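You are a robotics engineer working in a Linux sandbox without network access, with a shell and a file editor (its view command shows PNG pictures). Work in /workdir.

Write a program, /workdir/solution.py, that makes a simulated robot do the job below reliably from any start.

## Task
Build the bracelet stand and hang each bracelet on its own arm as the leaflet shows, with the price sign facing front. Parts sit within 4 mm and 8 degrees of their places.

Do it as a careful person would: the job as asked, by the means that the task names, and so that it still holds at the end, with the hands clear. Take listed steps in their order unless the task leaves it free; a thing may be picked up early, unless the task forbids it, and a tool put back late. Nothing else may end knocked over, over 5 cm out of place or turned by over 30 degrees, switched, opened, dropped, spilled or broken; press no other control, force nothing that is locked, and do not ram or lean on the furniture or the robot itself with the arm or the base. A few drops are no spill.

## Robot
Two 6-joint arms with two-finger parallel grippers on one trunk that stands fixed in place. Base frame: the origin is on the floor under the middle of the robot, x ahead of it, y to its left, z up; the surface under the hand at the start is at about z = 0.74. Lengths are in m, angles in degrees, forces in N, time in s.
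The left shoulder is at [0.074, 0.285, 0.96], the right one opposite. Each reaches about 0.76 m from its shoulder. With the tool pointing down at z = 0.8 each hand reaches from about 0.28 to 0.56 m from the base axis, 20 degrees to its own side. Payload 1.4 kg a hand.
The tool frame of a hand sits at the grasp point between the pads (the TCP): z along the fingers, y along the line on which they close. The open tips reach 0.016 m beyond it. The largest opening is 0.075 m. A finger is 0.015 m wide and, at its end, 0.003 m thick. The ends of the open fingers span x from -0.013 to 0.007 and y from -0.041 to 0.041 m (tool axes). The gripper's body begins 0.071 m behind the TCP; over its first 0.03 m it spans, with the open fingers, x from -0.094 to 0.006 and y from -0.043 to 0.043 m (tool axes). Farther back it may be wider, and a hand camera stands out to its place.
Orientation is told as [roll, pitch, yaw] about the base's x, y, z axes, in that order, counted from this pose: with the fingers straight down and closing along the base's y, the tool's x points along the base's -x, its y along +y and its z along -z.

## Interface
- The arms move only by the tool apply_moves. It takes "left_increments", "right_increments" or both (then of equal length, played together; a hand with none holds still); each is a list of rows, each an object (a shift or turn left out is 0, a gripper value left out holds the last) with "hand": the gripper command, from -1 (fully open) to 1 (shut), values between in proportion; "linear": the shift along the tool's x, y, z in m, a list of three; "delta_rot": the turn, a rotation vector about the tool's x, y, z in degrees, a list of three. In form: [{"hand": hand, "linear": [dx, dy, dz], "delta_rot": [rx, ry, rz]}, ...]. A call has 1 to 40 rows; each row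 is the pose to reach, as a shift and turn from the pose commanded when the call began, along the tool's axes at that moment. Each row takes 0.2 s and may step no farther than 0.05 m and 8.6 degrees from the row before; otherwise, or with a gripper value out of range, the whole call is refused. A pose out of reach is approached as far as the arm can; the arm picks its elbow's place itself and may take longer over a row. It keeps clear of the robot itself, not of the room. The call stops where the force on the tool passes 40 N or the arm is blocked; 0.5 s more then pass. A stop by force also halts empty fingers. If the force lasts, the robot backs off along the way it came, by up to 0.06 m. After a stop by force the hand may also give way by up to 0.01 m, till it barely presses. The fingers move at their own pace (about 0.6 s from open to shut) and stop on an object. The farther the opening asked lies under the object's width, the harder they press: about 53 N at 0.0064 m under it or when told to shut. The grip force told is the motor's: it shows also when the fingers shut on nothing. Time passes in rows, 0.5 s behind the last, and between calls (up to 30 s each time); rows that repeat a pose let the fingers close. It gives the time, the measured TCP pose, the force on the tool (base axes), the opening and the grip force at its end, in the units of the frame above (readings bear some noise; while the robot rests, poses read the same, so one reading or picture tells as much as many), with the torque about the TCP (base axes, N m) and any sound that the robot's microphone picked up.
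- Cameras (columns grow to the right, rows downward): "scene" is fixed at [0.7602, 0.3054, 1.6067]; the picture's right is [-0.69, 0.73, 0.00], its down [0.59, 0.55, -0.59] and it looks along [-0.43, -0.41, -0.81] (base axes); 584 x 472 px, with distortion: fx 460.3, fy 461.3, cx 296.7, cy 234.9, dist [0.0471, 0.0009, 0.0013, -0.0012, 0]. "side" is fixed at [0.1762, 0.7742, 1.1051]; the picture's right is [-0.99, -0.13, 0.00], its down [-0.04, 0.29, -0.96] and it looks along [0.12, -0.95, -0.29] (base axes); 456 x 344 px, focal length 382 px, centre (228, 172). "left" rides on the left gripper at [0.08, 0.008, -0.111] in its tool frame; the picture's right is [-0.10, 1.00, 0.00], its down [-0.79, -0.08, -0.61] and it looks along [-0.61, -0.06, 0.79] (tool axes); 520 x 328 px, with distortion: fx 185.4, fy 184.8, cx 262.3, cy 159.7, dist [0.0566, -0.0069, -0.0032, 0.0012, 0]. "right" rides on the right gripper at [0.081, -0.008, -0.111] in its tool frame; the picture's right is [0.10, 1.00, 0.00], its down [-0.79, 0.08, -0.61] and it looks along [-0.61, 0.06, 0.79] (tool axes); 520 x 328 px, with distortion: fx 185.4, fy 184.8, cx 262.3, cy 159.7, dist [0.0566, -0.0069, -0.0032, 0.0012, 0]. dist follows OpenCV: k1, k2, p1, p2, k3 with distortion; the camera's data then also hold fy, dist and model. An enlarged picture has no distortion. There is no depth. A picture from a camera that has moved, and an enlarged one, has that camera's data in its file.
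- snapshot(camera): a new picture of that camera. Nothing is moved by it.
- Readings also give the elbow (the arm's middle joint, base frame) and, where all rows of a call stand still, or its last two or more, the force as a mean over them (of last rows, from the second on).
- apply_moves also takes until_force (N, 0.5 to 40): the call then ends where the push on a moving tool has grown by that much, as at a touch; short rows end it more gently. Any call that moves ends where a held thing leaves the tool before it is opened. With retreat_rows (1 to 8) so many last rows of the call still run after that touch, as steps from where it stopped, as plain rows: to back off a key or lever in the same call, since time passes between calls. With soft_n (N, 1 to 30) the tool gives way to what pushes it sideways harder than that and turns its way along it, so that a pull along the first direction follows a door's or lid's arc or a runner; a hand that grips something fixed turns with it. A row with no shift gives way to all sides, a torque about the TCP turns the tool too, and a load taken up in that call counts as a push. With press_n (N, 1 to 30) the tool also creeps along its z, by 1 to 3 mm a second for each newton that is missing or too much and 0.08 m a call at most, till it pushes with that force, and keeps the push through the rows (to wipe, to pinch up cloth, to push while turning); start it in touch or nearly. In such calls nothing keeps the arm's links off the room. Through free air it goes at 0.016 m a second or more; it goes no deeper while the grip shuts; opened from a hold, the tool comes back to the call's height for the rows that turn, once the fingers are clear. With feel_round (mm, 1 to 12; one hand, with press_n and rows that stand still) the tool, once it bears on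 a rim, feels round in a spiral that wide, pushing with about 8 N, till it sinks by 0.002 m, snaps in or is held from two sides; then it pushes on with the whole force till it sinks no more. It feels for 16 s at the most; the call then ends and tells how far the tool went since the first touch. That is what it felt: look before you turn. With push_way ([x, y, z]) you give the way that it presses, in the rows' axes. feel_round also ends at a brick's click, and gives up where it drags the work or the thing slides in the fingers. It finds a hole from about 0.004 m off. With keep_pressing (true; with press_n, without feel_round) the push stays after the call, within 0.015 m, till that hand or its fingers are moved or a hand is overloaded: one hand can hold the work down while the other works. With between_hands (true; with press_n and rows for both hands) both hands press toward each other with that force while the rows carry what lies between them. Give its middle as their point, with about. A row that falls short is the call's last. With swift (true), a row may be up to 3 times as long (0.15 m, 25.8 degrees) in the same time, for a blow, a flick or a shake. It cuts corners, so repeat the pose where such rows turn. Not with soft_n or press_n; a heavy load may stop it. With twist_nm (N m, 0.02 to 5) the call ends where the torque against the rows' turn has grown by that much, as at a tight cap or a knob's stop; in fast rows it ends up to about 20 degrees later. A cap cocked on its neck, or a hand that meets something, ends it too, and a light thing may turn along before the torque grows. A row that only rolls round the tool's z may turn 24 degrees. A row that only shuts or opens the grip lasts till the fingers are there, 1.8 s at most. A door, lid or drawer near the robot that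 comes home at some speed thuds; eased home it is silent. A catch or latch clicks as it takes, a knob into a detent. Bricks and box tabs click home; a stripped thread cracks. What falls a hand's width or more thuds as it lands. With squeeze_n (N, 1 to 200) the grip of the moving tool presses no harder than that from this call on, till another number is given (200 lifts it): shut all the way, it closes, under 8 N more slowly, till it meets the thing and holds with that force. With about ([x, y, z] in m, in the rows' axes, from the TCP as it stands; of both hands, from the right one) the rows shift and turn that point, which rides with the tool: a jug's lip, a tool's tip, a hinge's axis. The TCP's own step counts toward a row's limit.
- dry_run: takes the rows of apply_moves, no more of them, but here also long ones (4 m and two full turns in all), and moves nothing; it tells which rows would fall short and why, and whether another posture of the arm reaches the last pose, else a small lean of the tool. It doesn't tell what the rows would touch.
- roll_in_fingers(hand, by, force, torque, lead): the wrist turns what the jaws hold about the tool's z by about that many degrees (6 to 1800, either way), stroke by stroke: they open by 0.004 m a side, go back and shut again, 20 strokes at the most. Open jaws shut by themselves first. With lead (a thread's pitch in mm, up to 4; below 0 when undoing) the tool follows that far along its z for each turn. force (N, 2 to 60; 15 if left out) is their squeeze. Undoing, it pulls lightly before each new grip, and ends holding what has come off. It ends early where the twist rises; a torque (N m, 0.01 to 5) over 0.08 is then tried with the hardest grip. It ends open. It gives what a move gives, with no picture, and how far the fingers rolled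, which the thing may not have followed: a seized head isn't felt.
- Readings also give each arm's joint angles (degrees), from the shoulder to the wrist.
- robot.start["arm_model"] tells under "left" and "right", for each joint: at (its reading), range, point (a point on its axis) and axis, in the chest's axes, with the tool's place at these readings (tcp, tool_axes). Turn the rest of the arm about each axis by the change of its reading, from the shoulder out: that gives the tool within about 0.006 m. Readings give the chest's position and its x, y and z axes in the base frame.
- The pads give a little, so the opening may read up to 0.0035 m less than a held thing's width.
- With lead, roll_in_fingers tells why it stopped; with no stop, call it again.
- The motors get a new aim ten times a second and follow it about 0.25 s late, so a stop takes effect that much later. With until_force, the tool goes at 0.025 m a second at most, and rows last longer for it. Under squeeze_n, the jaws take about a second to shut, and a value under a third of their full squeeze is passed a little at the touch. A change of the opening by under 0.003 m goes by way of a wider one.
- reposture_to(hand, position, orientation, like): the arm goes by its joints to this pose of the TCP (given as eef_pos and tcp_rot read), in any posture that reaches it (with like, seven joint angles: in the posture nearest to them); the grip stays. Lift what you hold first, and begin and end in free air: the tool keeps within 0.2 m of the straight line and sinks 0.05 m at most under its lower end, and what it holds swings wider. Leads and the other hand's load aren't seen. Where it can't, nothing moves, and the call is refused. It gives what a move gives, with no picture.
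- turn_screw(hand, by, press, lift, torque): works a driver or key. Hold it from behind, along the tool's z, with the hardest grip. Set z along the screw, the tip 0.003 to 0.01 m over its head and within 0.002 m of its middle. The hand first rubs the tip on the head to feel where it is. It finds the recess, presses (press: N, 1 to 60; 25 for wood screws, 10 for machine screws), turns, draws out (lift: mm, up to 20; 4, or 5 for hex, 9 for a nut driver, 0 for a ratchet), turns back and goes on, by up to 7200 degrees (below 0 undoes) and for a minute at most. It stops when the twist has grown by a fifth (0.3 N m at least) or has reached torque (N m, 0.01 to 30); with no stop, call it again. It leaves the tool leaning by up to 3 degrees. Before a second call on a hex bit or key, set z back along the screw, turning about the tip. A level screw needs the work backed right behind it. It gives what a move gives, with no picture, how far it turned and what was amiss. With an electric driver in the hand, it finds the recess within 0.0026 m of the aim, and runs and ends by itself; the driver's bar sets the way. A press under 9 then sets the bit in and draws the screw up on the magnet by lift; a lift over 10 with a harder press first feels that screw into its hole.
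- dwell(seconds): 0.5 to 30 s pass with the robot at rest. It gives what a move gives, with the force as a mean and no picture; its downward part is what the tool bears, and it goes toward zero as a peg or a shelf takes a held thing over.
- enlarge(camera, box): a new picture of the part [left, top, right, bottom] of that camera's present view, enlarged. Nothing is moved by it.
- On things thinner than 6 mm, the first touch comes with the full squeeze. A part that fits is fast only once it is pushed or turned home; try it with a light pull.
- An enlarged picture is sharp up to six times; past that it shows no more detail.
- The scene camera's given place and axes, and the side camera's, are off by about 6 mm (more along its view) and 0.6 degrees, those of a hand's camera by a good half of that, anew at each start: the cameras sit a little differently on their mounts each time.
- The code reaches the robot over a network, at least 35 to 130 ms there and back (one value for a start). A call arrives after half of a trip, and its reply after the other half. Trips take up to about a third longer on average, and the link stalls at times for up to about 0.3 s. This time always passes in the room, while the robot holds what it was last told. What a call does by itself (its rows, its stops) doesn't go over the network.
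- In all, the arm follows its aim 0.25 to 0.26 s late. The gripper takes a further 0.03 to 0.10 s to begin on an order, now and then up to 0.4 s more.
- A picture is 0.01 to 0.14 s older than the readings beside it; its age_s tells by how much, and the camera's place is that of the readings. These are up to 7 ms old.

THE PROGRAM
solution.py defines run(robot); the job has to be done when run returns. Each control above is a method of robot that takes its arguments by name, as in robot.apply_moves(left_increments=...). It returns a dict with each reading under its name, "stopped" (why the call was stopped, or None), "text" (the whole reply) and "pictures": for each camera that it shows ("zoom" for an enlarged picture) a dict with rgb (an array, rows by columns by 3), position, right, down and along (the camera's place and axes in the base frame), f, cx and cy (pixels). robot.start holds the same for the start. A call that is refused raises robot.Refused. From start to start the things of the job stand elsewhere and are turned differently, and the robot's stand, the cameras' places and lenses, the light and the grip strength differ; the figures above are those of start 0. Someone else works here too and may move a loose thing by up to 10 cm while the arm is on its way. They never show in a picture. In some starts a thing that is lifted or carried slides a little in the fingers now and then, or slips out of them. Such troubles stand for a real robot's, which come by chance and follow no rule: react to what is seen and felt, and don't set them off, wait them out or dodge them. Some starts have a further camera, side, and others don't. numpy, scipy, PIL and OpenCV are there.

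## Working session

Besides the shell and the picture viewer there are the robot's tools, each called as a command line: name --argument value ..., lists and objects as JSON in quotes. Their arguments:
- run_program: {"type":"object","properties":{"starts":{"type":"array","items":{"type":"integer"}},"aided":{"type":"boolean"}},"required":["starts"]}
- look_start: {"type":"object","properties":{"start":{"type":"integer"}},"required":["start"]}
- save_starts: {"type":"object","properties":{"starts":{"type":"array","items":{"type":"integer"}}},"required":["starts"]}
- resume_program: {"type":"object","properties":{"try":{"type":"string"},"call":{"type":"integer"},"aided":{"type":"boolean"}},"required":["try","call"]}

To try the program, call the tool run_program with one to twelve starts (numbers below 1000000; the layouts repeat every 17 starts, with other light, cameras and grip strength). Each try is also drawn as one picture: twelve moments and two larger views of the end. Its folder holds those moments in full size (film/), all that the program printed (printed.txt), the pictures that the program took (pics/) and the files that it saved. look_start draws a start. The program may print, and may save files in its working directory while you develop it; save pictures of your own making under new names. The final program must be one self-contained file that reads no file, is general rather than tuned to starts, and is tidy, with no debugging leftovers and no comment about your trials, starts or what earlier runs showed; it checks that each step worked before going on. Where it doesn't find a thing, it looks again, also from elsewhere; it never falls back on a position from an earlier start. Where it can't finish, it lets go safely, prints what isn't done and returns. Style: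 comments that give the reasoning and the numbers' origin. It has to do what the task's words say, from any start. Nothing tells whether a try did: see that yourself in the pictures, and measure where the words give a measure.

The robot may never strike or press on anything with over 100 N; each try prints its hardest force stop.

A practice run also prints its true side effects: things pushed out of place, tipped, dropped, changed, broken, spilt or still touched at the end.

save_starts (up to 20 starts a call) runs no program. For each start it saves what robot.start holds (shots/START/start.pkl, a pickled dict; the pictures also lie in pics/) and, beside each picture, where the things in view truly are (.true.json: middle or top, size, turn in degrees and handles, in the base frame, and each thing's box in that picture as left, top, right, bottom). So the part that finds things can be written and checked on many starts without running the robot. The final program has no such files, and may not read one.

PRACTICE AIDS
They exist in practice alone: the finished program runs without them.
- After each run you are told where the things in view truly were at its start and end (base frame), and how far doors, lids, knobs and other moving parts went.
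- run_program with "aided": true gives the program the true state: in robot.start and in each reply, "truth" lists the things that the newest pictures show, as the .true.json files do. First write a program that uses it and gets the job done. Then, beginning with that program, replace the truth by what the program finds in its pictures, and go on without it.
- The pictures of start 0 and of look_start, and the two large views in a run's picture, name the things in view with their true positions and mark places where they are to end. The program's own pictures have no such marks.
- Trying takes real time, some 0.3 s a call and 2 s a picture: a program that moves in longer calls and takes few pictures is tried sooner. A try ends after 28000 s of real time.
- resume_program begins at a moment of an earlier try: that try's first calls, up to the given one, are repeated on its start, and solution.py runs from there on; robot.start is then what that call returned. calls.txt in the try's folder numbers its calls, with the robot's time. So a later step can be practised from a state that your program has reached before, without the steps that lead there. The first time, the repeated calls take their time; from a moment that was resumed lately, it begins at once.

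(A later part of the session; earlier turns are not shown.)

View /workdir/v/a.png

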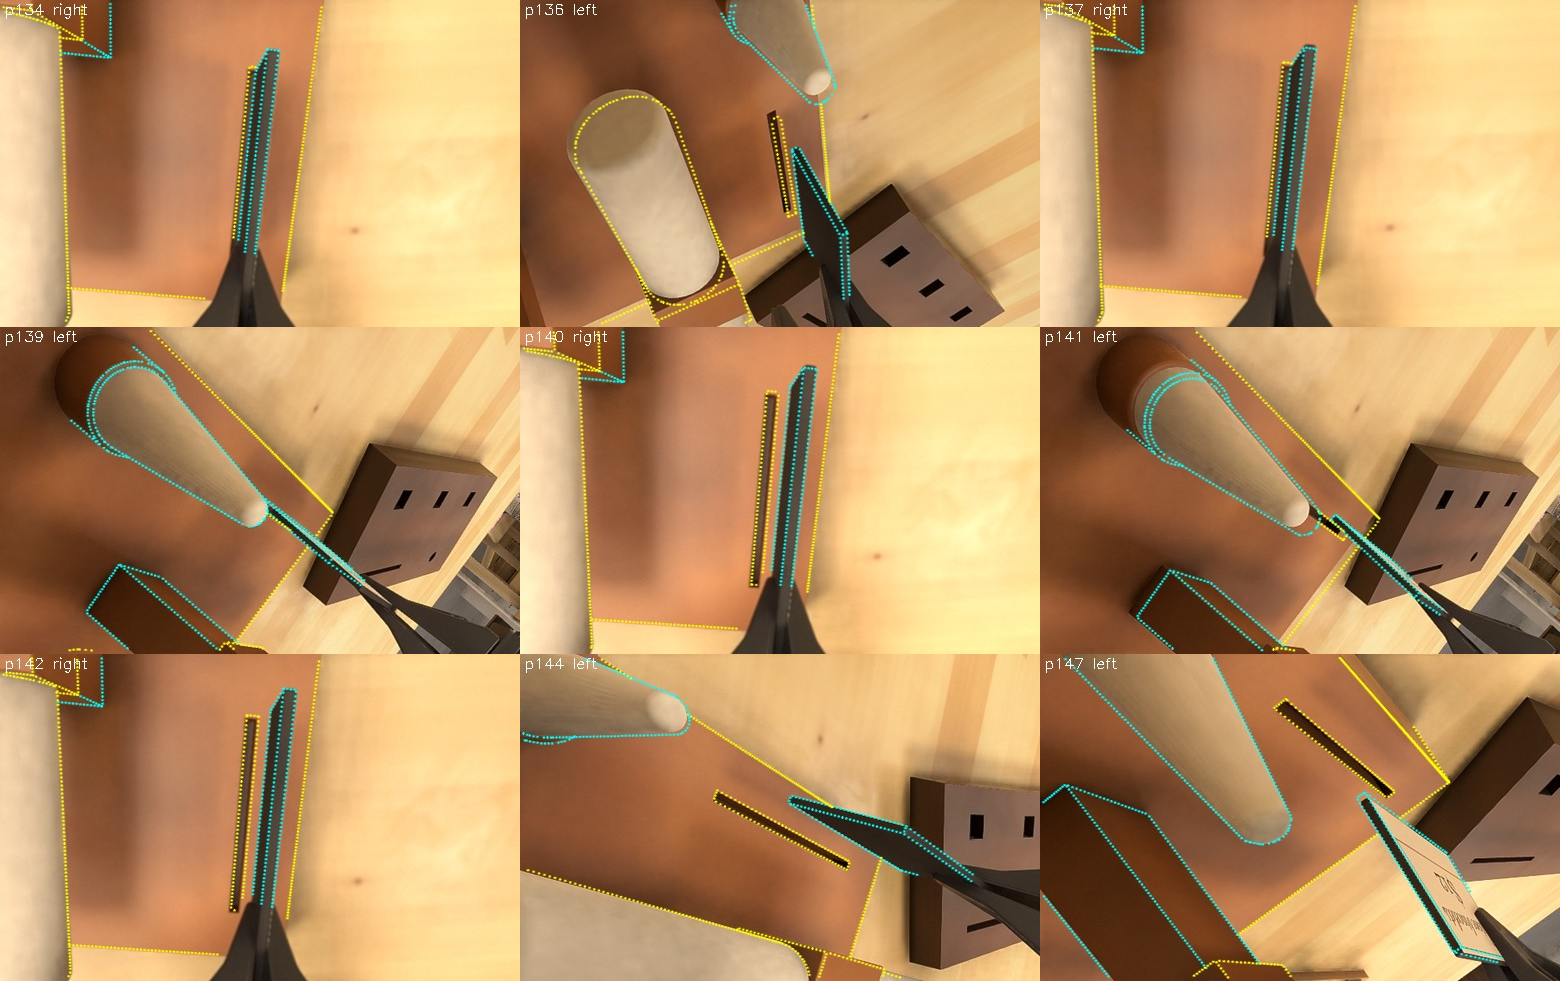

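```bash
cd /workdir; cat src/c_world.py
```

```text
# ------------------------------------------------------------------------------------ what is where

class Node:
    """A pose that the filter estimates, relative to a parent node or to the robot's base."""

    def __init__(self, world, local, covariance, parent=None):
        self.world, self.local, self.parent = world, local, parent
        self.index = world.enter(self, covariance)

    @property
    def pose(self):
        return self.local if self.parent is None else self.parent.pose @ self.local

    def jacobian(self):
        """How the state's errors move this node, as a twist in the base frame."""
        J = self.world.zeros() if self.parent is None else self.parent.jacobian()
        J[:, self.index] += adjoint(self.pose)
        return J

    def correct(self, step):
        self.local = self.local @ from_twist(step[self.index])

    def loosen(self, covariance):
        self.world.P[self.index, self.index] += covariance

    def attach(self, parent):
        """Lets the node ride on another parent from now on, keeping all that is known of its pose."""
        pose, J = self.pose, self.jacobian()
        if parent is not None:
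            J -= parent.jacobian()
        self.world.replace(self.index, adjoint(inv(pose)) @ J)
        self.parent, self.local = parent, pose if parent is None else inv(parent.pose) @ pose

    def reframe(self, turn):
        """Counts the pose in a frame so turned, which a symmetric shape allows."""
        J = self.world.zeros()
        J[:, self.index] = adjoint(inv(turn))
        self.world.replace(self.index, J)
        self.local = self.local @ turn

    def put(self, local, covariance, parent=None):
        """Forgets the pose and starts anew from this one."""
        self.world.replace(self.index, self.world.zeros())
        self.parent, self.local = parent, local
        self.loosen(covariance)

    def relative(self, other):
        """Jacobian of this node's pose against another's, in this node's axes."""
        return adjoint(inv(self.pose)) @ (self.jacobian() - other.jacobian())


class Body(Node):
    """A thing of the scene. give is the covariance of the shift that a nudge or a slip might cause."""
    # A body whose place is not known is kept far overhead, out of sight and out of the way.
    NOWHERE = at(z=10)

    def __init__(self, world, kind, local=NOWHERE):
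        super().__init__(world, local, spread(0, 0))
        self.kind, self.shape, self.give = kind, SHAPES[kind], spread(0, 0)
        # Of a bar: the turns of its frame that may have the socket underneath.
        self.sockets = EYE[None]
        world.bodies.append(self)

    @property
    def lost(self):
        return self.pose[2, 3] > 5

    @property
    def bears(self):
        return any(b.parent is self for b in self.world.bodies)

    @property
    def root(self):
        return self.parent.root if isinstance(self.parent, Body) else self

    @property
    def obstacle(self):
        """Shape and pose to keep clear of. The least touch turns a bracelet that hangs, so it counts as thicker."""
        return SHAPES["halo"] if self.kind in BRACELETS and isinstance(self.parent, Body) else self.shape, self.pose

    def reframe(self, turn):
        super().reframe(turn)
        self.give, self.sockets = adjoint(inv(turn)) @ self.give @ adjoint(inv(turn)).T, inv(turn) @ self.sockets

    def put(self, local, covariance, parent=None):
        super().put(local, covariance, parent)
        self.give = covariance

    def forget(self):
        self.put(self.NOWHERE, spread(0, 0))


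class Fingertip:
    """A finger as a thing to be seen: matching it ties the hand's camera to the pads."""
    shape, kind = SHAPES["fingertip"], "fingertip"

    def __init__(self, arm, sign):
        self.arm, self.sign = arm, sign

    @property
    def pose(self):
        return self.arm.pose @ np.diag([1.0, self.sign, 1, 1]) @ at(y=self.arm.opening / 2)

    def relative(self, other):
        mirror = np.diag([1.0, self.sign, 1, self.sign, 1, self.sign])
        frame = self.arm.pose @ at(y=self.sign * self.arm.opening / 2)
        return mirror @ adjoint(inv(frame)) @ (self.arm.jacobian() - other.jacobian())


class Arm:
    """An arm as the filter sees it: true joint = reading + constant bias + wander - slack."""
    # In degrees, from pictures of a fixed thing in many postures: two standard deviations, how far a motor
    # can turn before its link follows, and how much of that slack is left after a move.
    BIAS = np.array([0.7, 1.3, 1.0, 2.0, 1.5, 2.5])
    WANDER = np.array([0.2, 0.25, 0.25, 0.35, 0.3, 0.25])
    FREE_PLAY = np.array([0.16, 0.06, 0.08, 0.1, 0.16, 0.16])
    BACKLASH = np.array([0.09, 0, 0, 0, 0.055, 0.07])

    def __init__(self, world, name, reading):
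        self.world, self.name, self.side = world, name, SIDES[name]
        self.bias, self.wander, self.slack = np.zeros((3, 6))
        self.index = world.enter(self, np.diag(np.radians(np.r_[self.BIAS, self.WANDER]) ** 2))
        self.wander_index = slice(self.index.start + 6, self.index.stop)
        self.q = self.seen_q = inverse(self.side, self.read_pose(reading))
        self.read(reading)
        self.held = None

    def read_pose(self, reading):
        roll, pitch, yaw = reading[self.name + "_tcp_rot"]
        return at(*reading[self.name + "_eef_pos"]) @ rz(yaw) @ ry(pitch) @ rx(roll) @ DOWN

    def read(self, reading):
        q = inverse(self.side, self.read_pose(reading))
        if not np.isnan(q).any():
            self.slack, self.q = np.clip(self.slack + q - self.q, -self.FREE_PLAY, self.FREE_PLAY), q
        self.opening = reading[self.name + "_grip_width"]
        self.grip_force = reading[self.name + "_grip_force"]
        self.wrench = np.r_[reading[self.name + "_wrist_force"], reading[self.name + "_moment"]]
        self.pose = forward(self.side, self.angles)

    def age(self):
        """Forgets as much of the wander as the arm's travel since the last picture warrants."""
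        keep = np.exp(-0.5 * (norm(self.q - self.seen_q) / 30) ** 2)
        fresh = self.WANDER ** 2 * (1 - keep ** 2) + np.minimum(abs(self.q - self.seen_q) / 3, 0.04) ** 2
        P, i = self.world.P, self.wander_index
        P[i] *= keep
        P[:, i] *= keep
        P[i, i] += np.diag(fresh + 0.004 ** 2) * np.radians(1) ** 2
        self.wander, self.seen_q = self.wander * keep, self.q
        self.pose = forward(self.side, self.angles)

    def loosen(self, share):
        self.world.P[self.wander_index, self.wander_index] += np.diag(np.radians(self.WANDER) ** 2) * share

    def jacobian(self):
        J = self.world.zeros()
        J[:, self.index] = np.tile(jacobian(self.side, self.angles), 2)
        return J

    def correct(self, step):
        step = np.degrees(step[self.index])
        self.bias, self.wander = self.bias + step[:6], self.wander + step[6:]
        self.pose = forward(self.side, self.angles)

    @property
    def angles(self):
        return self.q + self.bias + self.wander - self.slack

    def balls(self):
        return arm_balls(self.side, self.angles, self.opening)


def camera_pose(picture):
    T = at(*picture["position"])
    u, _, v = np.linalg.svd(np.array([picture["right"], picture["down"], picture["along"]]).T)
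    T[:3, :3] = u @ v
    return T


class World:
    """The Kalman filter over all nodes."""
    SIZE = 480

    def __init__(self, robot):
        self.robot, start = robot, robot.start
        self.P, self.owners = np.zeros((self.SIZE, self.SIZE)), [None] * self.SIZE
        # ground lists the places (x, y) at which things stood at first; between them there is table for sure.
        self.bodies, self.views, self.ground = [], [], []
        self.arms = [Hand(self, name, start) for name in SIDES]
        self.cameras, self.lenses = {}, start["pictures"]
        # The mounts' errors are those that the robot's description gives, largest along the view.
        for name, arm in zip((*SIDES, "scene"), (*self.arms, None)):
            picture = start["pictures"][name]
            self.cameras[name] = (
                Node(self, camera_pose(picture), spread([0.006, 0.006, 0.012], 0.6)) if arm is None else
                Node(self, inv(arm.read_pose(start)) @ camera_pose(picture), spread([0.003, 0.003, 0.005], 0.4), arm))

    def call(self, control, **arguments):
        try:
            reply = getattr(self.robot, control)(**arguments)
        except self.robot.Refused as refusal:
            raise Trouble(f"{control} was refused: {refusal}") from refusal
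        for arm in self.arms:
            if arm.name + "_eef_pos" in reply:
                arm.read(reply)
        return reply

    def zeros(self):
        return np.zeros((6, self.SIZE))

    def enter(self, owner, covariance):
        n = len(covariance)
        first = next(i for i in range(0, self.SIZE, 6) if not any(self.owners[i:i + n]))
        index = slice(first, first + n)
        self.owners[index] = [owner] * n
        self.P[index, index] = covariance
        return index

    def remove(self, node):
        for body in self.bodies:
            if body.parent is node:
                body.attach(node.parent)
        for group in (self.bodies, self.views):
            if node in group:
                group.remove(node)
        self.replace(node.index, self.zeros())
        self.owners[node.index] = [None] * 6

    def replace(self, index, J):
        """Makes the errors at index equal to J times the present errors."""
        rows = J @ self.P
        self.P[index], self.P[:, index] = rows, rows.T
        self.P[index, index] = rows @ J.T

    def update(self, A, S, solution, H):
        """Takes in a fit of the quantities A @ state, which had the prior S and gained the information H."""
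        PA = self.P @ A.T
        step = PA @ np.linalg.solve(S, solution)
        self.P -= PA @ np.linalg.solve(np.eye(len(S)) + H @ S, H) @ PA.T
        self.P = (self.P + self.P.T) / 2
        for owner in dict.fromkeys(self.owners):
            if owner is not None:
                owner.correct(step)

    def constrain(self, node, other, local, covariance):
        """Takes in that a node has about this pose in the frame of another."""
        A = node.relative(other)
        S, H = A @ self.P @ A.T + 1e-14 * np.eye(6), np.linalg.inv(covariance)
        miss = to_twist(inv(node.pose) @ other.pose @ local)
        self.update(A, S, S @ np.linalg.solve(S + covariance, miss), H)

    def snapshot(self):
        return self.P.copy(), [(owner, dict(vars(owner))) for owner in dict.fromkeys(self.owners) if owner]

    def restore(self, snapshot):
        self.P = snapshot[0].copy()
        for owner, state in snapshot[1]:
            vars(owner).update(state)

    def doubt(self, node, other):
        """Covariance of a node's pose against another's."""
        A = node.relative(other)
        return A @ self.P @ A.T


# ------------------------------------------------------------------------------------------ pictures

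class View(Node):
    """An undistorted picture. Taken off its camera, it stays in the filter and serves for things found later."""

    def __init__(self, world, name, picture):
        for arm in world.arms:
            arm.age()
        camera = world.cameras[name]
        super().__init__(world, EYE, spread(0.0001, 0.015), camera)
        self.name, self.matched = name, {}
        self.rgb, self.f = np.ascontiguousarray(picture["rgb"]), picture["f"]
        self.centre = np.array([picture["cx"], picture["cy"]])
        self.size = np.array(self.rgb.shape[1::-1])
        self.lens = np.array([[self.f, 0, self.centre[0]], [0, self.f, self.centre[1]], [0, 0, 1]])
        # An earlier view from the same place, if there is one; in that view, layout has the bodies' poses then.
        self.earlier, self.layout = None, {}
        # The arms as they stood, in the camera's frame; another arm's place is known less well.
        to_camera, self.blinds, balls = inv(self.pose), [], []
        for arm in world.arms:
            own = camera.parent is arm
            self.blinds += [(SHAPES["finger"], to_camera @ Fingertip(arm, sign).pose, 0.0012 if own else 0.003)
                            for sign in (1, -1)] + [(SHAPES["palm"], to_camera @ arm.pose, 0.003)]
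            if not own:
                balls.append(np.c_[apply(to_camera, arm.balls()), RADII][:PALM.start + 7])
        self.blinds.append((SHAPES["trunk"], to_camera, 0.006))
        self.balls = np.vstack(balls)
        world.views.append(self)

    def pixels(self, points):
        return points[..., :2] / np.maximum(points[..., 2:], 1e-3) * self.f + self.centre

    def shows(self, points, things, robot=True):
        """Whether points in the camera's frame are in the picture, with no (shape, pose, grow) before them."""
        u = self.pixels(points)
        index = np.flatnonzero((points[:, 2] > 0.02) & (u > 3).all(1) & (u < self.size - 4).all(1))
        if robot:
            index = index[~behind_balls(points[index], np.zeros(3), self.balls[:, :3], self.balls[:, 3])]
        for shape, T, grow in things + self.blinds * robot:
            back = inv(T)
            index = index[~shape.hides(apply(back, points[index]), back[:3, 3], grow)]
        shown = np.zeros(len(points), bool)
        shown[index] = True
        return shown

    def trace(self, shape, T, things, robot=True):
        """Points 4 pixels apart on a shape's visible edges: in its frame, in the picture, and their normals."""
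        edges = shape.outline(inv(T)[:3, 3])
        seen = apply(T, edges)
        depths = np.maximum(seen[:, :2, 2], 0.03).prod(1)
        lengths = norm(np.cross(seen[:, 0], seen[:, 1]), axis=1) / depths * self.f / 4
        ends = np.cumsum(lengths)
        marks = np.arange(0.5, lengths.sum())
        i = np.searchsorted(ends, marks)
        points = edges[i, 1] + ((ends[i] - marks) / lengths[i])[:, None] * (edges[i, 0] - edges[i, 1])
        shown = self.shows(apply(T, points), things + [(shape, T, -2e-4)], robot)
        points, i = points[shown], i[shown]
        u = self.pixels(apply(T, points))
        along = self.pixels(apply(T, points + 1e-3 * (edges[i, 1] - edges[i, 0]))) - u
        normals = along[:, ::-1] * [-1, 1] / (norm(along, axis=1)[:, None] + 1e-12)
        outward = (normals * (u - self.pixels(seen[i, 2]))).sum(1, keepdims=True) > 0
        return points, u, np.where(outward, normals, -normals)

    def edges_near(self, u, normals, reach, dark):
        """Offsets and weights of the five strongest edges along each normal; if dark, only out of black."""
        steps = np.arange(-reach - 2, reach + 2.1, 0.5)
        across = u[:, None] + steps[:, None] * normals[:, None]
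        along = (normals[:, ::-1] * [-1, 1])[:, None]
        profile = sum(cv2.remap(self.rgb, (across + k * along).astype(np.float32), None, cv2.INTER_LINEAR,
                                borderMode=cv2.BORDER_REPLICATE).astype(np.float32) for k in (-1.3, 0, 1.3))
        profile = np.log(profile / 3 + 20)
        slope = 2 * gaussian_filter1d(profile, 1.4, axis=1, order=1, mode="nearest")
        g = norm(slope, axis=2)
        if dark:
            g *= (slope.sum(2) > 0) & (np.roll(profile[..., 0], 6, 1) < np.log(125))
        peaks = np.where((g[:, 1:-1] > g[:, :-2]) & (g[:, 1:-1] >= g[:, 2:]), g[:, 1:-1], 0)
        rows, i = np.arange(len(g))[:, None], np.argsort(-peaks, 1)[:, :5]
        a, b, c = g[rows, i], g[rows, i + 1], g[rows, i + 2]
        strength = peaks[rows, i] ** 2
        # Wood grain and noise stay under some 5 % a pixel.
        return steps[i + 1] + 0.25 * np.clip((a - c) / (a - 2 * b + c - 1e-9), -2, 2), strength / (strength + 0.06 ** 2)

    @cached_property
    def ground(self):
        """The points of the table's plane under every third pixel, in the camera's frame."""
        u = np.stack(np.meshgrid(*[np.arange(1, n + 3, 3) for n in self.size]), -1)
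        rays = np.dstack([np.minimum(u, self.size - 5).clip(4) - self.centre, np.full(u.shape[:2], self.f)]) / self.f
        return rays * np.clip((TABLE - self.pose[2, 3]) / np.minimum(rays @ self.pose[2, :3], -1e-3), 0, 2)[..., None]

    @cached_property
    def clear(self):
        """Mask of the pixels that the robot leaves free."""
        free = self.shows(self.ground.reshape(-1, 3), []).reshape(self.ground.shape[:2])
        return free.repeat(3, 0).repeat(3, 1)[:self.size[1], :self.size[0]]

    @cached_property
    def paints(self):
        """For each paint, how likely each pixel shows it (0 to 255)."""
        levels = np.log(cv2.GaussianBlur(self.rgb, (0, 0), 0.6).astype(np.float32) + 8)
        free = self.clear[1::3, 1::3]
        ground = apply(self.pose, self.ground[:free.shape[0], :free.shape[1]])
        # Most of the work area is bare table, whose colour tells the exposure and the cast.
        work = free & (abs(ground[..., 0] - 0.5) < 0.19) & (abs(ground[..., 1] + 0.05) < 0.6)
        sample = levels[1::3, 1::3][work if work.sum() > 50 else free]
        redness = sample[:, 0] - sample[:, 1]
        yellow = (redness < 0.33) & (sample[:, 1] - sample[:, 2] > 0.17) & (sample[:, 1] > np.median(sample[:, 1]) - 0.1)
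        levels -= np.median(sample[yellow] if yellow.sum() > 20 else sample, 0)
        light, red, blue = levels.mean(2), levels[..., 0] - levels[..., 1], levels[..., 2] - levels[..., 1]
        odds = {}
        for paint, l, r, b, r_slope, b_slope, *sigmas in PAINTS:
            sl, sr, sb = (1.25 * x + 0.006 for x in sigmas)
            d = light - l
            far = (d / sl) ** 2 + ((red - r - r_slope * d) / sr) ** 2 + ((blue - b - b_slope * d) / sb) ** 2
            odds[paint] = odds.get(paint, 0) + (1 + far / 5) ** -4 / (sl * sr * sb)
        total = sum(odds.values()) + 0.3
        return {paint: (255 * p / total).astype(np.uint8) for paint, p in odds.items()}

    @cached_property
    def changes(self):
        """How surely (0 to 255) each pixel has changed since the earlier view, and a mask of where that tells."""
        then = self.earlier
        # With the two pictures laid over each other by the table's plane, what stands on it is a pixel or two off.
        planes = [view.lens @ (inv(view.pose) @ at(z=TABLE))[:3, [0, 1, 3]] for view in (self, then)]
        valid = then.clear.copy()
        for body in then.layout:
            if self.moved(body):
                valid &= ~then.covers(body.shape, then.layout[body])
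        old = cv2.warpPerspective(np.dstack([then.rgb, valid]), planes[0] @ np.linalg.inv(planes[1]), tuple(self.size))
        valid = self.clear & (cv2.erode(old[..., 3], np.ones((7, 7))) > 0)
        now, old = (np.log(cv2.GaussianBlur(rgb, (0, 0), 0.8).astype(np.float32) + 20) for rgb in (self.rgb, old[..., :3]))
        now -= np.median((now - old)[valid], 0) if valid.any() else 0
        beyond = now - np.clip(now, cv2.erode(old, np.ones((5, 5))), cv2.dilate(old, np.ones((5, 5))))
        # Grain stays under some 3 %.
        return (255 * np.clip(norm(beyond, axis=2) / 0.06 - 0.5, 0, 1)).astype(np.uint8), valid

    def moved(self, body):
        """Whether a body is known to have moved since the earlier view."""
        distance, angle = gap(self.earlier.pose @ self.earlier.layout[body], body.pose)
        return distance + np.radians(angle) * body.shape.radius > 0.008

    def covers(self, shape, T):
        """Mask of the pixels that a shape covers, a little widened; its pose is in the camera's frame."""
        mask = np.zeros(self.rgb.shape[:2], np.uint8)
        for corners in (apply(T, piece) for solid in shape.solids for piece in solid.pieces):
            if corners[:, 2].min() > 0.02:
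                cv2.fillConvexPoly(mask, cv2.convexHull(self.pixels(corners).round().astype(np.int32)), 1)
        return cv2.dilate(mask, np.ones((5, 5), np.uint8)) > 0


# Colours against the table's, as logarithms, measured under many lights: brightness, red over green,
# blue over green, how the last two change with brightness, and the three standard deviations.
PAINTS = [("table", 0.00, 0.00, 0.00, -0.12, 0.20, 0.11, 0.02, 0.04),
          ("wood", -0.84, 0.30, -0.22, -0.18, 0.34, 0.32, 0.04, 0.07),
          ("wood", -0.38, 0.23, -0.05, -0.18, 0.35, 0.17, 0.03, 0.05),
          ("linen", 0.12, -0.08, 0.20, -0.14, 0.19, 0.18, 0.02, 0.03),
          ("tray", -0.44, 0.11, -0.03, -0.17, 0.29, 0.28, 0.03, 0.07),
          ("dark", -0.72, 0.09, 0.14, -0.17, 0.40, 0.25, 0.03, 0.06),
          ("pink", -0.30, 0.32, 0.38, -0.16, 0.21, 0.28, 0.06, 0.11),
          ("orange", -0.65, 0.33, -0.59, -0.16, 0.52, 0.32, 0.05, 0.21),
          ("green", -0.73, -0.59, -0.26, -0.03, 0.34, 0.27, 0.20, 0.07),
          ("blue", -0.73, -0.30, 0.94, -0.16, -0.04, 0.30, 0.12, 0.16),
          ("red", -0.87, 0.78, 0.09, -0.39, 0.31, 0.34, 0.19, 0.12),
          ("black", -1.25, 0.01, 0.17, -0.14, 0.14, 0.40, 0.07, 0.15)]


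class Match:
    """Fits the poses of some bodies to the edges in one view, within what the filter allows.

    Each body has seven unknowns: its twist against the camera, and by how many pixels its outline is
    too wide. The last keeps blur and rounded corners from being read as a change of distance.
    support is the share of each outline that lies on an edge, length its number of points. weakest is
    that share among the points that tell of one motion, for the worst motion: a post that has slid along
    itself still has most of its outline on edges, but not its ends.
    """

    def __init__(self, view, bodies, tries=1, enough=0.85):
        world = view.world
        self.view, self.bodies = view, bodies
        to_camera = inv(view.pose)
        self.poses = [to_camera @ b.pose for b in bodies]
        self.others = [(b.shape, to_camera @ b.pose, 0.0015) for b in world.bodies if b not in bodies]
        self.A = np.vstack([np.vstack([b.relative(view), np.zeros(world.SIZE)]) for b in bodies])
        # No shape is true to better than some 0.1 mm (a finger's slopes to some degrees), and no picture
        # to better than a part of a pixel.
        noise = []
        for body, T in zip(bodies, self.poses):
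            pixel = norm(T[:3, 3]) / view.f
            shift = 1e-4 + 0.3 * pixel
            tilt = 0.04 if isinstance(body, Fingertip) else shift / body.shape.radius
            noise += [shift] * 3 + [tilt] * 3 + [0.3 + 1.2e-4 / pixel]
        self.S = self.A @ world.P @ self.A.T + np.diag(noise) ** 2
        self.prior = np.linalg.inv(self.S)
        best = None
        # A fit from afar may catch on the wrong edges, so a poor one is tried again from other guesses.
        for attempt in range(tries):
            self.x = np.linalg.cholesky(self.S) @ RANDOM.normal(size=len(self.S)) * (attempt > 0)
            self.support, self.weakest, self.length = np.zeros((3, len(bodies)))
            self.blur = 0
            for narrow in (0.5 if attempt else 1, 0.25, 0):
                self.sweep(narrow)
            merit = self.score - 0.003 * self.x @ self.prior @ self.x
            if best is None or merit > best[0]:
                best = merit, self.x, self.H, self.support, self.weakest, self.length
            if best[0] > enough or self.blur < 1.5:
                break
        _, self.x, self.H, self.support, self.weakest, self.length = best

    @property
    def quality(self):
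        return 0.6 * self.support + 0.4 * self.weakest

    @property
    def score(self):
        return self.quality @ self.length / (self.length.sum() + 4)

    def moved(self, k):
        return self.poses[k] @ from_twist(self.x[7 * k:7 * k + 6])

    def slopes(self, T, points, normals):
        """Pixels of the points, and how a twist and a widening move them along their normals."""
        c = apply(T, points)
        g = (np.c_[normals, -(normals * c[:, :2]).sum(1) / c[:, 2]] * self.view.f / c[:, 2:]) @ T[:3, :3]
        return self.view.pixels(c), np.c_[g, np.cross(points, g), np.ones(len(g))]

    def sweep(self, narrow):
        """Finds the edges near the present outlines and settles on them, from coarse to fine."""
        view, found = self.view, {}
        things = [(b.shape, self.moved(k), -2e-4) for k, b in enumerate(self.bodies)]
        for k, body in enumerate(self.bodies):
            T, block, tip = things[k][1], slice(7 * k, 7 * k + 7), isinstance(body, Fingertip)
            points, u, normals = view.trace(body.shape, T, self.others + things[:k] + things[k + 1:], not tip)
            keep = points[:, 2] > -0.012 if tip else np.ones(len(points), bool)
            self.length[k], self.support[k], self.weakest[k] = keep.sum(), 0, 0
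            if keep.sum() >= 8:
                points, u, normals = points[keep], u[keep], normals[keep]
                J = self.slopes(T, points, normals)[1]
                sigma = np.clip(narrow * np.sqrt(((J @ self.S[block, block]) * J).sum(1).mean()), 1.0, 14)
                found[k] = (points, u, normals, sigma, *view.edges_near(u, normals, int(2.5 * sigma) + 1, tip))
                self.blur = max(self.blur, sigma)
        for share in np.linspace(1, 0, 6):
            self.H, pull = 0 * self.S, np.zeros(len(self.S))
            for k, (points, u, normals, sigma, offsets, weights) in found.items():
                block, width = slice(7 * k, 7 * k + 7), max(0.7, 1.3 * sigma * 0.35 ** (1 - share))
                now, J = self.slopes(self.moved(k), points, normals)
                misses = offsets - (((now - u) * normals).sum(1) + self.x[7 * k + 6])[:, None]
                w = weights * np.exp(-0.5 * (misses / width) ** 2)
                total = w.sum(1)
                trust = total / (total + 0.3)
                if not share:
                    self.rate(k, J[:, :6], trust > 0.35)
                # Neighbouring points err alike, so each counts as less sharp than it is.
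                Jw = J.T * trust / (1.5 * width) ** 2
                self.H[block, block], pull[block] = Jw @ J, Jw @ ((w * misses).sum(1) / (total + 1e-9))
            self.x = self.x + np.linalg.solve(self.H + self.prior, pull - self.prior @ self.x)

    def rate(self, k, J, on):
        # Two points' worth of trust is given to every motion, so that one which barely shows doesn't count.
        scale = self.view.f / norm(apply(self.poses[k], [self.bodies[k].shape.middle]))
        floor = 2 * np.diag(np.repeat([scale, scale * self.bodies[k].shape.radius], 3) ** 2)
        self.support[k] = on.mean()
        self.weakest[k] = eigh(J[on].T @ J[on] + floor, J.T @ J + floor, eigvals_only=True)[0]

    def commit(self):
        self.view.world.update(self.A, self.S, self.x, self.H)
        self.view.matched = {**self.view.matched, **dict(zip(self.bodies, zip(self.support, self.weakest, self.length)))}
```

```bash
cd /workdir; ls runs/041_start147/pics | wc -l; ls runs/041_start147/pics | sed -n 300,310p; ls runs/041_start147/dbg/*.pk; grep -n "^  p1[2-5]" runs/041_start147/log.txt | sed -n 12,14p | cut -c1-100; sed -n 440,452p runs/041_start147/calls.txt | cut -c1-150
```

```text
600
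484_zoom.png
486_zoom.json
486_zoom.png
490_zoom.json
490_zoom.png
494_zoom.json
494_zoom.png
495_zoom.json
495_zoom.png
497_zoom.json
497_zoom.png
runs/041_start147/dbg/023.pk
runs/041_start147/dbg/095.pk
runs/041_start147/dbg/145.pk
runs/041_start147/dbg/154.pk
runs/041_start147/dbg/156.pk
runs/041_start147/dbg/157.pk
runs/041_start147/dbg/158.pk
runs/041_start147/dbg/160.pk
runs/041_start147/dbg/161.pk
runs/041_start147/dbg/163.pk
runs/041_start147/dbg/164.pk
runs/041_start147/dbg/165.pk
runs/041_start147/dbg/168.pk
runs/041_start147/dbg/171.pk
runs/041_start147/dbg/172.pk
runs/041_start147/dbg/174.pk
runs/041_start147/dbg/175.pk
runs/041_start147/dbg/176.pk
runs/041_start147/dbg/179.pk
runs/041_start147/dbg/181.pk
472:  p127 c427 right f333 cone True 0.73/0.65/33 moved 1.5/0.2 +2/3
476:  p128 c432 right f191 sign True 1.00/1.00/42 moved 1.1/0.4 +1/1
477:  p129 c434 right f320 sign True 0.92/0.65/89 moved 1.8/0.3 +1/1
440 1029.8 s enlarge
441 1038.7 s apply_moves
442 1042.5 s apply_moves
443 1042.6 s enlarge
444 1042.9 s enlarge
445 1046.0 s apply_moves
446 1046.1 s enlarge
447 1054.4 s apply_moves
448 1054.5 s enlarge
449 1054.7 s enlarge
450 1055.2 s enlarge
451 1060.8 s apply_moves
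452 1060.9 s enlarge
```

```bash
cd /workdir; for r in 143 144 145 146 148 149 151 152 153 154; do echo "== $r"; awk '/^pick.*sign/,/^DONE sign/' runs/041_start$r/log.txt | grep "sign [TFN]\|offset\|DONE\|lowered\|pushed" | sed -e 's/; base.*//; s/^ *p[0-9]* c[0-9]* //; s/sign True//; s/ +[0-9].*//; s/moved //; s/  */ /g; s/f[0-9]* //; s/right/R/; s/left/L/;s/scene/S/' | tr '\n' '|' | cut -c1-1300; echo; done
```

```text
== 143
R 0.98/0.94/49 3.4/1.0|R 0.94/0.81/97 2.6/0.2|R 0.94/0.81/93 1.3/0.2|R 0.97/0.94/78 1.2/0.8|R 0.99/0.97/79 0.8/0.2|R base True 1.00/1.00/102 0.1/0.0; 0.96/0.87/51 moved 0.3/0.0|R 0.96/0.88/115 0.3/0.1|S 1.00/1.00/51 1.9/0.3|L 1.00/1.00/177 0.3/0.4| offset [-3.1 4.4 26.4]|R 0.97/0.93/117 0.1/0.1|L 1.00/1.00/207 0.2/0.1| offset [-3.9 5.5 22.6]| lowered [-0.1 0.6 10.1]|R 0.99/0.95/79 1.0/0.4|R 1.00/1.00/117 0.7/0.2|L 1.00/1.00/197 1.6/0.3| offset [ 1.7 0.2 20.4]|R 0.95/0.87/115 0.1/0.1|L 1.00/1.00/217 0.4/0.1| offset [-5.2 4.6 22.6]| lowered [ 0.4 -0.4 7.6]| pushed 0 [-0.8 0.3 0.2]|R 0.96/0.94/70 0.2/0.1|L 1.00/1.00/133 1.3/0.3| offset [-0.1 0.7 0. ]|L 0.99/0.95/142 0.1/0.4|DONE sign 58 [-0. 0. -0. -0.3 -0.1 0.3]|

== 144
R 0.97/0.91/40 1.1/0.4|R 0.96/0.67/93 1.4/0.3|R 0.90/0.52/94 0.3/0.1|R 0.99/0.96/83 2.1/1.0|R 1.00/1.00/84 3.1/0.3|R base True 1.00/1.00/151 0.6/0.1; 0.95/0.48/57 moved 0.6/0.1|R 0.97/0.87/140 1.7/0.2|S 0.96/0.84/134 10.3/5.1|R 0.68/0.41/153 2.3/1.3| offset [-5. 8.1 28.2]|R 0.68/0.32/149 0.3/0.3|S 0.93/0.83/123 0.3/0.2| offset [-5.5 3.9 20.5]| lowered [ 0. -0.1 8.9]|R 0.91/0.73/86 2.2/0.5|R 0.91/0.62/147 0.5/0.2|S 0.97/0.91/117 4.4/2.6|R 0.92/0.61/146 2.4/0.3| offset [ 0.3 -1.5 25. ]|R 0.89/0.46/144 0.6/0.2|S 0.98/0.90/128 0.7/0.4| offset [-5.4 3.1 20.5]| lowered [ 0. 0.5 10.4]|R 0.99/0.95/85 2.4/1.3|R 0.95/0.83/143 1.5/0.5|S 1.00/1.00/124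 3.5/0.6|R 0.97/0.88/147 0.3/0.1| offset [ 0.2 -1.9 22.1]|R 0.97/0.90/142 0.3/0.1|S 0.99/0.97/128 0.3/0.2| offset [-4.2 5. 23.2]| lowered [-0.3 -0.3 9.3]|R 0.99/0.94/83 2.9/0.2|R 0.96/0.82/141 0.9/0.4|S 1.00/1.00/124 3.6/1.0|R 0.94/0.77/145 1.0/0.3| offset [-0.8 1.5 23. ]|R 0.96/0.82/142 0.4/0.1|S 0.98/0.92/128 0.3/0.3| offset [-5.9 4. 21.1]| lowered [ 0.1 -0.5 6.6]| pushed 0 [-1. 0.9 -1. ]|R 0.97/0.83/91 0.3/0.0|S 1.00/1.00/65 1.0/0.1| offset [-0.1 1.2 -0.5]|S 0.98/0.85/98 0.7/0.2|DONE sign 96 [ 0.1 0.1 -0.5 -0. 0.1 -0.1]|

== 145
R 0.98/0.89/49 6.3/1.6|R 0.95/0.59/80 0.8/1.0|R 0.87/0.75/90 5.7/0.3|R 0.92/0.72/84 0.9/0.9|R 0.91/0.83/81 0.8/0.2|R base True 0.97/0.93/125 0.2/0.0; 0.94/0.83/53 moved 0.4/0.3|R 0.94/0.89/116 1.2/0.6|S 1.00/1.00/146 3.7/0.4|R 0.94/0.89/120 0.2/0.1|L 0.98/0.91/136 0.7/0.2| offset [-0.7 2.7 25.7]|R 0.97/0.92/116 0.1/0.1|L 0.99/0.93/132 0.3/0.1| offset [-4.1 5. 22.4]| lowered [0.2 0.3 9.8]| pushed 0 [-0.4 0.3 -0.4]|R 0.86/0.81/70 0.3/0.1|L 1.00/1.00/65 0.5/0.2| offset [ 0.1 0.4 -0.6]|L 0.98/0.94/102 0.4/0.5|DONE sign 46 [-0. 0. -0.2 0.1 -0.3 0.5]|

== 146
R 0.96/0.92/51 2.3/0.2|R 0.97/0.59/92 1.4/0.1|R 0.97/0.93/90 0.5/0.1|R 0.99/0.97/86 1.6/0.7|R 0.98/0.95/83 4.2/1.5|R base True 0.99/0.96/137 0.6/0.1; 0.95/0.93/56 moved 0.1/0.1|R 0.97/0.93/116 0.9/0.3|S 1.00/1.00/88 3.2/0.4| offset [-4.5 5.8 26.2]|R 0.94/0.87/119 0.1/0.1|S 0.94/0.82/88 0.9/0.2| offset [-6.3 3.5 22.2]| lowered [ 0.3 -0.6 6. ]| pushed 0 [-0.6 0.1 -0.4]|R 0.99/0.97/70 0.2/0.1|S 0.92/0.87/24 1.1/0.3| offset [-0.2 0.4 -0.4]|S 0.97/0.93/88 0.5/0.2|DONE sign 29 [ 0. 0. -0.2 0.1 0.1 -0.2]|

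== 148
R 0.92/0.78/50 1.8/0.0|R 0.91/0.54/95 0.3/0.6|R 0.95/0.51/99 0.3/0.4|R 0.96/0.78/96 2.7/1.4|R 0.97/0.88/95 0.7/0.1|R base True 1.00/1.00/117 0.2/0.0; 0.87/0.53/68 moved 0.1/0.1|R 0.96/0.90/136 0.6/0.5|S 1.00/1.00/88 2.2/0.7| offset [-6.2 4.2 23.1]| lowered [ 0.4 -0.7 8.7]| pushed 0 [ 0.1 -0.4 -1.3]|R 0.99/0.94/81 0.3/0.0|L 0.95/0.86/56 0.6/0.4|L 0.99/0.94/87 0.8/0.3| offset [-0.2 0.6 -1.2]|S 1.00/1.00/83 0.9/0.1|DONE sign 40 [-0.1 0.1 -0.5 -0.1 -0.1 -0.1]|

== 149
R 1.00/1.00/44 4.1/0.5|R 0.98/0.93/92 1.7/0.3|R 0.99/0.94/90 1.3/0.2|R 1.00/1.00/83 1.5/0.4|R 0.99/0.64/84 3.3/0.2|R base True 0.99/0.99/193 0.1/0.0; 1.00/1.00/56 moved 1.0/0.1|R 0.97/0.93/118 2.0/0.1|S 0.96/0.79/136 3.3/0.7|R 0.98/0.96/124 1.8/0.2|L 0.98/0.80/95 5.3/1.2|L 0.93/0.77/120 1.1/0.2| offset [-3.4 -3.9 28.5]|R 0.99/0.96/120 1.7/0.3|L 0.89/0.61/120 0.1/0.1|S 0.98/0.90/143 0.8/0.1|L 0.97/0.79/107 0.7/0.1|L 0.98/0.70/122 1.1/0.1| offset [ 1.4 -4.5 20. ]| lowered [ 0. -0.3 9.4]| pushed 0 [-0.4 -0.4 0.6]|R 0.94/0.90/71 0.7/0.3|L 0.97/0.78/71 0.6/0.1|S 0.99/0.94/77 0.0/0.0|L 0.99/0.82/91 1.0/0.0|L 1.00/1.00/64 0.6/0.1| offset [-0.7 0.8 -0.7]|L 1.00/1.00/127 0.5/0.2|DONE sign 61 [ 0. 0.4 -0.4 -0. -0.2 -0.1]|

== 151
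R 0.91/0.82/53 2.0/0.5|R 0.97/0.56/89 0.6/1.5|R 0.90/0.58/90 0.5/0.7|R 0.94/0.61/83 1.2/0.9|R 0.79/0.66/82 1.8/0.2|R base True 0.93/0.86/147 0.0/0.0; 0.81/0.71/54 moved 0.1/0.1|R 0.81/0.68/115 0.2/0.2|S 0.97/0.93/94 2.7/0.2| offset [-7.3 3.4 23.7]|R 0.88/0.81/111 0.2/0.1|S 0.98/0.93/95 0.1/0.1| offset [-5.3 2.4 22.5]| lowered [ 0. -0.2 8.4]| pushed 0 [ 1. 0.1 -1.3]|R 0.85/0.77/68 0.1/0.0|L 0.98/0.97/60 0.5/0.2| offset [-0.1 0.5 -1. ]|S 1.00/1.00/107 1.2/0.6|DONE sign 65 [ 0.1 0.1 -0.6 -0.2 0.1 -0.5]|

== 152
R 0.91/0.83/44 1.9/0.2|R 0.99/0.98/85 5.1/0.8|R 0.98/0.61/98 0.5/0.2|R 0.96/0.87/89 0.5/0.6|R 0.98/0.92/88 0.8/0.2|R base True 0.93/0.83/156 0.2/0.1; 0.97/0.95/64 moved 0.2/0.1|R 0.96/0.89/142 1.0/0.1|S sign None 0.00/0.00/0 0.6/0.0|L 1.00/1.00/158 5.8/0.3|R 0.96/0.89/145 0.1/0.1| offset [-2.7 5. 26.8]|R 0.96/0.88/142 0.1/0.1|L 1.00/1.00/168 0.5/0.3| offset [-5.1 4. 24.5]| lowered [-0.8 -0.1 9.9]| pushed 0 [-1.2 0.3 0.5]|R 0.97/0.92/88 0.2/0.1|L 1.00/1.00/87 0.9/0.3| offset [ 0.4 1.3 -0.7]|L 0.99/0.94/125 0.8/0.3|DONE sign 48 [ 0. 0. -0.7 -0.1 -0.1 0.1]|

== 153
R 0.96/0.92/48 3.6/0.7|R 0.91/0.54/97 1.2/0.1|R 0.89/0.54/98 0.7/0.2|R 0.90/0.68/100 2.3/1.4|R 0.95/0.87/96 1.6/0.4|R base True 0.99/0.98/142 0.0/0.0; 0.93/0.88/70 moved 0.6/0.2|R 0.96/0.91/138 1.0/0.5|S 0.90/0.72/91 2.3/0.5|L 0.96/0.94/98 2.2/0.2|L 0.96/0.87/102 0.7/0.2| offset [-9.2 3.9 21.3]|R 1.00/1.00/135 0.0/0.1|L 0.96/0.90/106 0.7/0.1|L 1.00/1.00/59 0.4/0.2| offset [-9.3 2.8 22.5]| lowered [-0.5 0.3 10.2]| pushed 0 [0.4 0.2 0.4]|R 0.93/0.87/87 0.2/0.1|L sign None 0.00/0.00/4 0.3/0.0|S 0.96/0.94/23 0.5/0.2|L 0.98/0.94/43 0.7/0.1|L 0.94/0.82/78 0.9/0.2| offset [-0.1 0.8 0. ]|L 0.94/0.84/49 0.3/0.6|DONE sign 71 [ 0. -0.1 -0. 0.2 0. -1.3]|

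== 154
R 1.00/1.00/37 4.2/0.4|R 1.00/1.00/90 1.4/0.9|R 0.95/0.68/99 2.7/0.9|R 0.98/0.71/111 0.5/0.6|R 0.99/0.60/108 0.5/0.2|R base True 0.99/0.98/106 0.1/0.0; 0.99/0.59/78 moved 0.3/0.1|R 0.98/0.34/182 1.1/0.7|S 1.00/1.00/142 5.6/0.9|R 0.98/0.33/190 0.4/0.3|L 0.94/0.91/71 3.0/0.7|R 1.00/1.00/197 3.9/0.2|L 0.98/0.93/95 0.7/0.1| offset [ 2. -8.7 39. ]|R 1.00/1.00/185 0.4/0.2|L 0.99/0.97/105 0.5/0.1|S 1.00/1.00/30 0.2/0.0|L 1.00/1.00/119 0.2/0.1|L 0.98/0.95/120 0.5/0.1| offset [ 1.3 -6.3 26.7]| lowered [ 0.9 -0.4 9.6]|R 1.00/1.00/113 2.2/2.6|R 1.00/1.00/186 4.4/3.4|L 1.00/1.00/117 5.3/4.7|R 0.98/0.92/186 1.8/0.2|S 1.00/1.00/141 1.6/0.7|L 0.95/0.90/115 0.8/0.4|L 0.88/0.80/113 0.8/0.1| offset [-0.8 -0.2 27.9]|R 1.00/1.00/180 0.2/0.1|L 0.91/0.79/115 2.1/0.6|S 0.99/0.97/141 2.0/0.1|L 0.99/0.89/171 0.7/0.1|L 1.00/1.00/64 1.1/0.1| offset [ 4.6 -5.7 26.5]| lowered [ 1.4 -2.4 12.6]|R 1.00/1.00/115 0.5/1.1|R 1.00/1.00/186 1.0/0.1|L 1.00/1.00/65 2.0/0.9| offset [ 0.6 -1.2 26.2]|R 1.00/1.00/181 0.0/0.1|L 1.00/1.00/70 0.4/0.0| offset [ 1.6 -3.7 21.2]| lowered [0. 0.7 8.8]| pushed 0 [-0.3 0.7 -0.8]|R 1.00/1.00/123 0.1/0.0|L 0.96/0.91/26 0.3/0.1| offset [-0.4 0.5 -0.6]|L 0.97/0.91/31 0.2/0.2|DONE sign 125 [-0.1 -0. 0. 0. -0.1 -0.1]|
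```

```bash
cd /workdir; sed -n 120,220p src/d_finding.py; cat dev/t59.py; ls runs/041_start147/sv*; grep -h -B1 "^DONE" runs/041_*/log.txt >/dev/null; for f in runs/04[01]_*/log.txt; do awk '/pushed/{p=1} /offset/&&p{print; p=0}' $f; done | tr -d '[]' | awk '{l=sqrt($2*$2+$3*$3); if($4<2.5) print l}' | sort -n | awk '{a[NR]=$1} END{print NR, a[int(NR/2)], a[int(NR*.9)], a[NR-3], a[NR-2], a[NR-1], a[NR]}'
```

```text
    for size, view in ranked[:most]:
        if size > 3:
            match = Match(view, [body], tries)
            found, total = found + match.support[0] * match.length[0], total + match.length[0]
            if match.support[0] > 0.6:
                match.commit()
    return (found + 30 * unseen) / total


def walled_in(body):
    """Whether a body would stand within a bracelet holder, whose many edges suit almost any outline."""
    middle, slots = apply(body.pose, [body.shape.middle]), [b for b in body.world.bodies if b.kind == "slot"]
    return body.kind not in BRACELETS and any(b.shape.distance(apply(inv(b.pose), middle))[0] < 0.015 for b in slots)


def best_guess(body, views, guesses, most=4, tries=4):
    """Puts the body at the best of some (colour score, pose, covariance, parent); gives its edge support."""
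    world = body.world
    before, best = world.snapshot(), (0, 0, None)
    for colour, *guess in guesses:
        if colour + 1 > best[0]:
            body.put(*guess)
            for view in views:
                view.matched = {b: m for b, m in view.matched.items() if b is not body}
            support = confirm(body, views, most, tries)
            if colour + support > best[0] and not walled_in(body):
                best = colour + support, support, world.snapshot()
            world.restore(before)
    if best[2] is not None:
        world.restore(best[2])
    return best[1]


def guesses_for(body, evidence, anyhow):
    """Likely places of a body, best first: (colour score, pose, covariance, parent).

    Unless anyhow, it is taken to stand as it was laid out.
    """
    kind, shape, guesses = body.kind, body.shape, []
    others = [b for b in body.world.bodies if b is not body]
    if kind in FIXTURES:
        # These face the robot from behind the stand. They have the wall's and the table's colours, so only edges tell.
        nearest = max(b.pose[0, 3] + 0.13 for b in others if b.kind == "base")
        return [(score / 3, pose, spread([0.015, 0.03, 0.0003], [0.2, 0.2, 4]), None)
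                for score, pose in evidence.candidates(shape, at(z=TABLE), 40, 16) if pose[0, 3] > nearest][:10]
    for rack in (b for b in others if b.kind == "rack"):
        for seat in RACK_SEATS.get(kind, ()):
            if all(gap(b.pose, rack.pose @ seat)[0] > 0.01 for b in others):
                # The sign has play in its slot, and the cone may face any way.
                guesses.append((evidence.score(shape, rack.pose @ seat) + 0.25, seat,
                                spread(0.0005, [2.0 if kind == "sign" else 0.4, 0.4, 0.7]), rack))
    slabs = [b for b in others if b.kind in ("base", "rack")]

    def possible(pose, level=None):
        middle = apply(pose, [shape.middle])[0]
        on_slab = any(b.shape.distance(apply(inv(b.pose), [[*middle[:2], TABLE + 0.01]])) < 0 for b in slabs)
        # The leaflet's pictures and the wall behind it are full of look-alikes.
        behind = any(x > -0.005 and abs(y) < (0.21 if anyhow else 0.3) for b in others if b.kind == "leaflet" and not b.lost
                     for x, y, _ in apply(inv(b.pose), [middle]))
        return (level is None or (level > TABLE) == on_slab) and (
            shape.draw is None or (anyhow or middle[0] > 0.17) and middle[0] < 0.8 and not behind and evidence.sees(middle) + anyhow > 1)

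    for level in (TABLE, TABLE + 0.025)[:1 + anyhow]:
        for rest in shape.rests[:None if anyhow else 1]:
            found = (c for c in evidence.candidates(shape, at(z=level) @ rest, 80) if possible(c[1], level))
            for score, pose in islice(found, {"base": 1, "rack": 3}.get(kind, 8)):
                middle = apply(pose, [shape.middle])[0]
                # Colours alone tell neither an end from the other nor the turn of so slim a thing as a post.
                upright = kind in POSTS and abs(pose[2, 2]) > 0.9
                for yaw in (0, 30, 60) if upright else (0, 180) if kind in ("base", "rack") else (0,):
                    turned = at(*middle) @ rz(yaw) @ at(*-middle) @ pose
                    covariance = resting(turned, 0.003 + shape.radius / 16, 12 if upright else 4)
                    if kind in BRACELETS:
                        covariance += spread(0.0007, [2, 6, 0])
                    # The rack's ends are told apart by what stands in it.
                    filled = sum(max(evidence.score(SHAPES[part], turned @ seat) for seat in RACK_SEATS[part])
                                 for part in ("tall post", "medium post")) if kind == "rack" else 0
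                    guesses.append((score + filled / 2, turned, covariance, None))
    # What has fallen may also lean on something.
    places, props = [], [(b.shape, b.pose) for b in others]
    for _, pose, _, parent in sorted(guesses, key=lambda g: -g[0]) if anyhow and shape.draw else ():
        place = apply(pose, [shape.middle])[0]
        if parent is None and len(places) < 4 and all(norm(place - p) > 0.04 for p in places):
            places.append(place)
            score, pose = evidence.tumbled(shape, place, props)
            if possible(pose):
                about = adjoint(at(*shape.middle))
                guesses.append((score - 0.08, pose, about @ spread(0.005, 8) @ about.T, None))
    return sorted(guesses, key=lambda g: -g[0])[:16]


def guesses_in_hand(part, view):
    """The likeliest ways, as guesses_for gives them, in which a part may have slid and turned in the fingers."""
    n, guesses = 400, []
    slid = at(RANDOM.normal(0, 0.015, n), 0, RANDOM.normal(0, 0.015, n)) @ ry(RANDOM.normal(0, 35, n)) @ part.local
    for T in slid[part.shape.distance(apply(inv(slid), [(0, 0, TIP / 2)])[:, 0]) < 0.003]:
        spots = apply(inv(view.pose) @ part.parent.pose @ T, [p for _, p in part.shape.spots])
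        hits = [view.paints[paint][v, u] / 255 for (paint, _), (u, v), shown
                in zip(part.shape.spots, view.pixels(spots).astype(int), view.shows(spots, [])) if shown]
        guesses.append((sum(hits) / (len(hits) + 4), T, in_hand(T, [0.004, 0.001, 0.004], [2, 6, 2]), part.parent))
    return sorted(guesses, key=lambda g: -g[0])[:12]
from dbg import *
from feas import layout
import time,sys,io,contextlib
def trial(s):
    job=Job(type('R',(),dict(start=load(s)))); W=job.world; t0=time.time()
    def sv(*a):
        i=0; V=[]
        for h,k,r,p in survey(s):
            for a in W.arms: a.read(r)
            if k in('open','shut'):
                v=View(W,h,p); arm=W.cameras[h].parent; m=Match(v,[Fingertip(arm,1),Fingertip(arm,-1)],6,.8)
                if m.score>.55: m.commit()
                W.remove(v)
            elif k=='view':
                if i%7!=1: V.append(View(W,h,p)); V[-1].attach(None); job.pair(V[-1],i)
                i+=1
        return V
    job.survey=sv; doubt=[]; job.look_closer=lambda b,*a:doubt.append(b.kind)
    pic=dict(load(s)['pictures']['scene']); 
    K=np.array([[pic['f'],0,pic['cx']],[0,pic['fy'],pic['cy']],[0,0,1]]); K2=K.copy(); K2[1,1]=K2[0,0]
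    pic['rgb']=cv2.undistort(pic['rgb'],K,np.array(pic['dist']),None,K2)
    sol.picture=lambda w,n:View(w,n,pic)
    with contextlib.redirect_stdout(io.StringIO()): job.take_stock()
    job.things["tall post"].forget(); job.things["bar 1"].forget(); t0=time.time(); sv0=sv
    def sv2(*a):
        V=sv0(); V.append(View(W,"scene",pic)); job.pair(V[-1],"scene"); return V
    job.survey=sv2; job.take_stock()
    b=job.things["bar 2"]; sol.picture=lambda w,n,p=None:View(w,n,pic); sol.go_and_see=lambda *a,**k:False; Hand.park=lambda s:0; b.sockets=rx([0,90,180,270]); find_socket(b); print(len(b.sockets))
    L=layout(s); fix=L['base'][1]@inv(job.things['base'].pose); out=[]
    for n,b in job.things.items():
        c=[T for k,T in L.values() if k==b.kind]
        if c:
            d,a=gap(chain(np.array(c),b.shape.turns),fix@b.pose); i=np.argmin(d+a/1000)
            if d[i]>.012 or a[i]>8: out.append(f'{n} {d[i]*1e3:.0f}/{a[i]:.0f}')
    print(s,'base %.0f/%.0f'%tuple(np.array(gap(L['base'][1],job.things['base'].pose))*[1e3,1]),out,'doubt',doubt,'%.0fs'%(time.time()-t0),flush=True)
for s in sys.argv[1:]: trial(int(s))
runs/041_start147/sv523.pkl
runs/041_start147/sv558.pkl
runs/041_start147/sv599.pkl
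runs/041_start147/sv644.pkl
runs/041_start147/sv682.pkl
runs/041_start147/sv729.pkl
runs/041_start147/sv770.pkl
171 0.707107 1.42127 2.50799 2.56125 2.86356 5.72451
```

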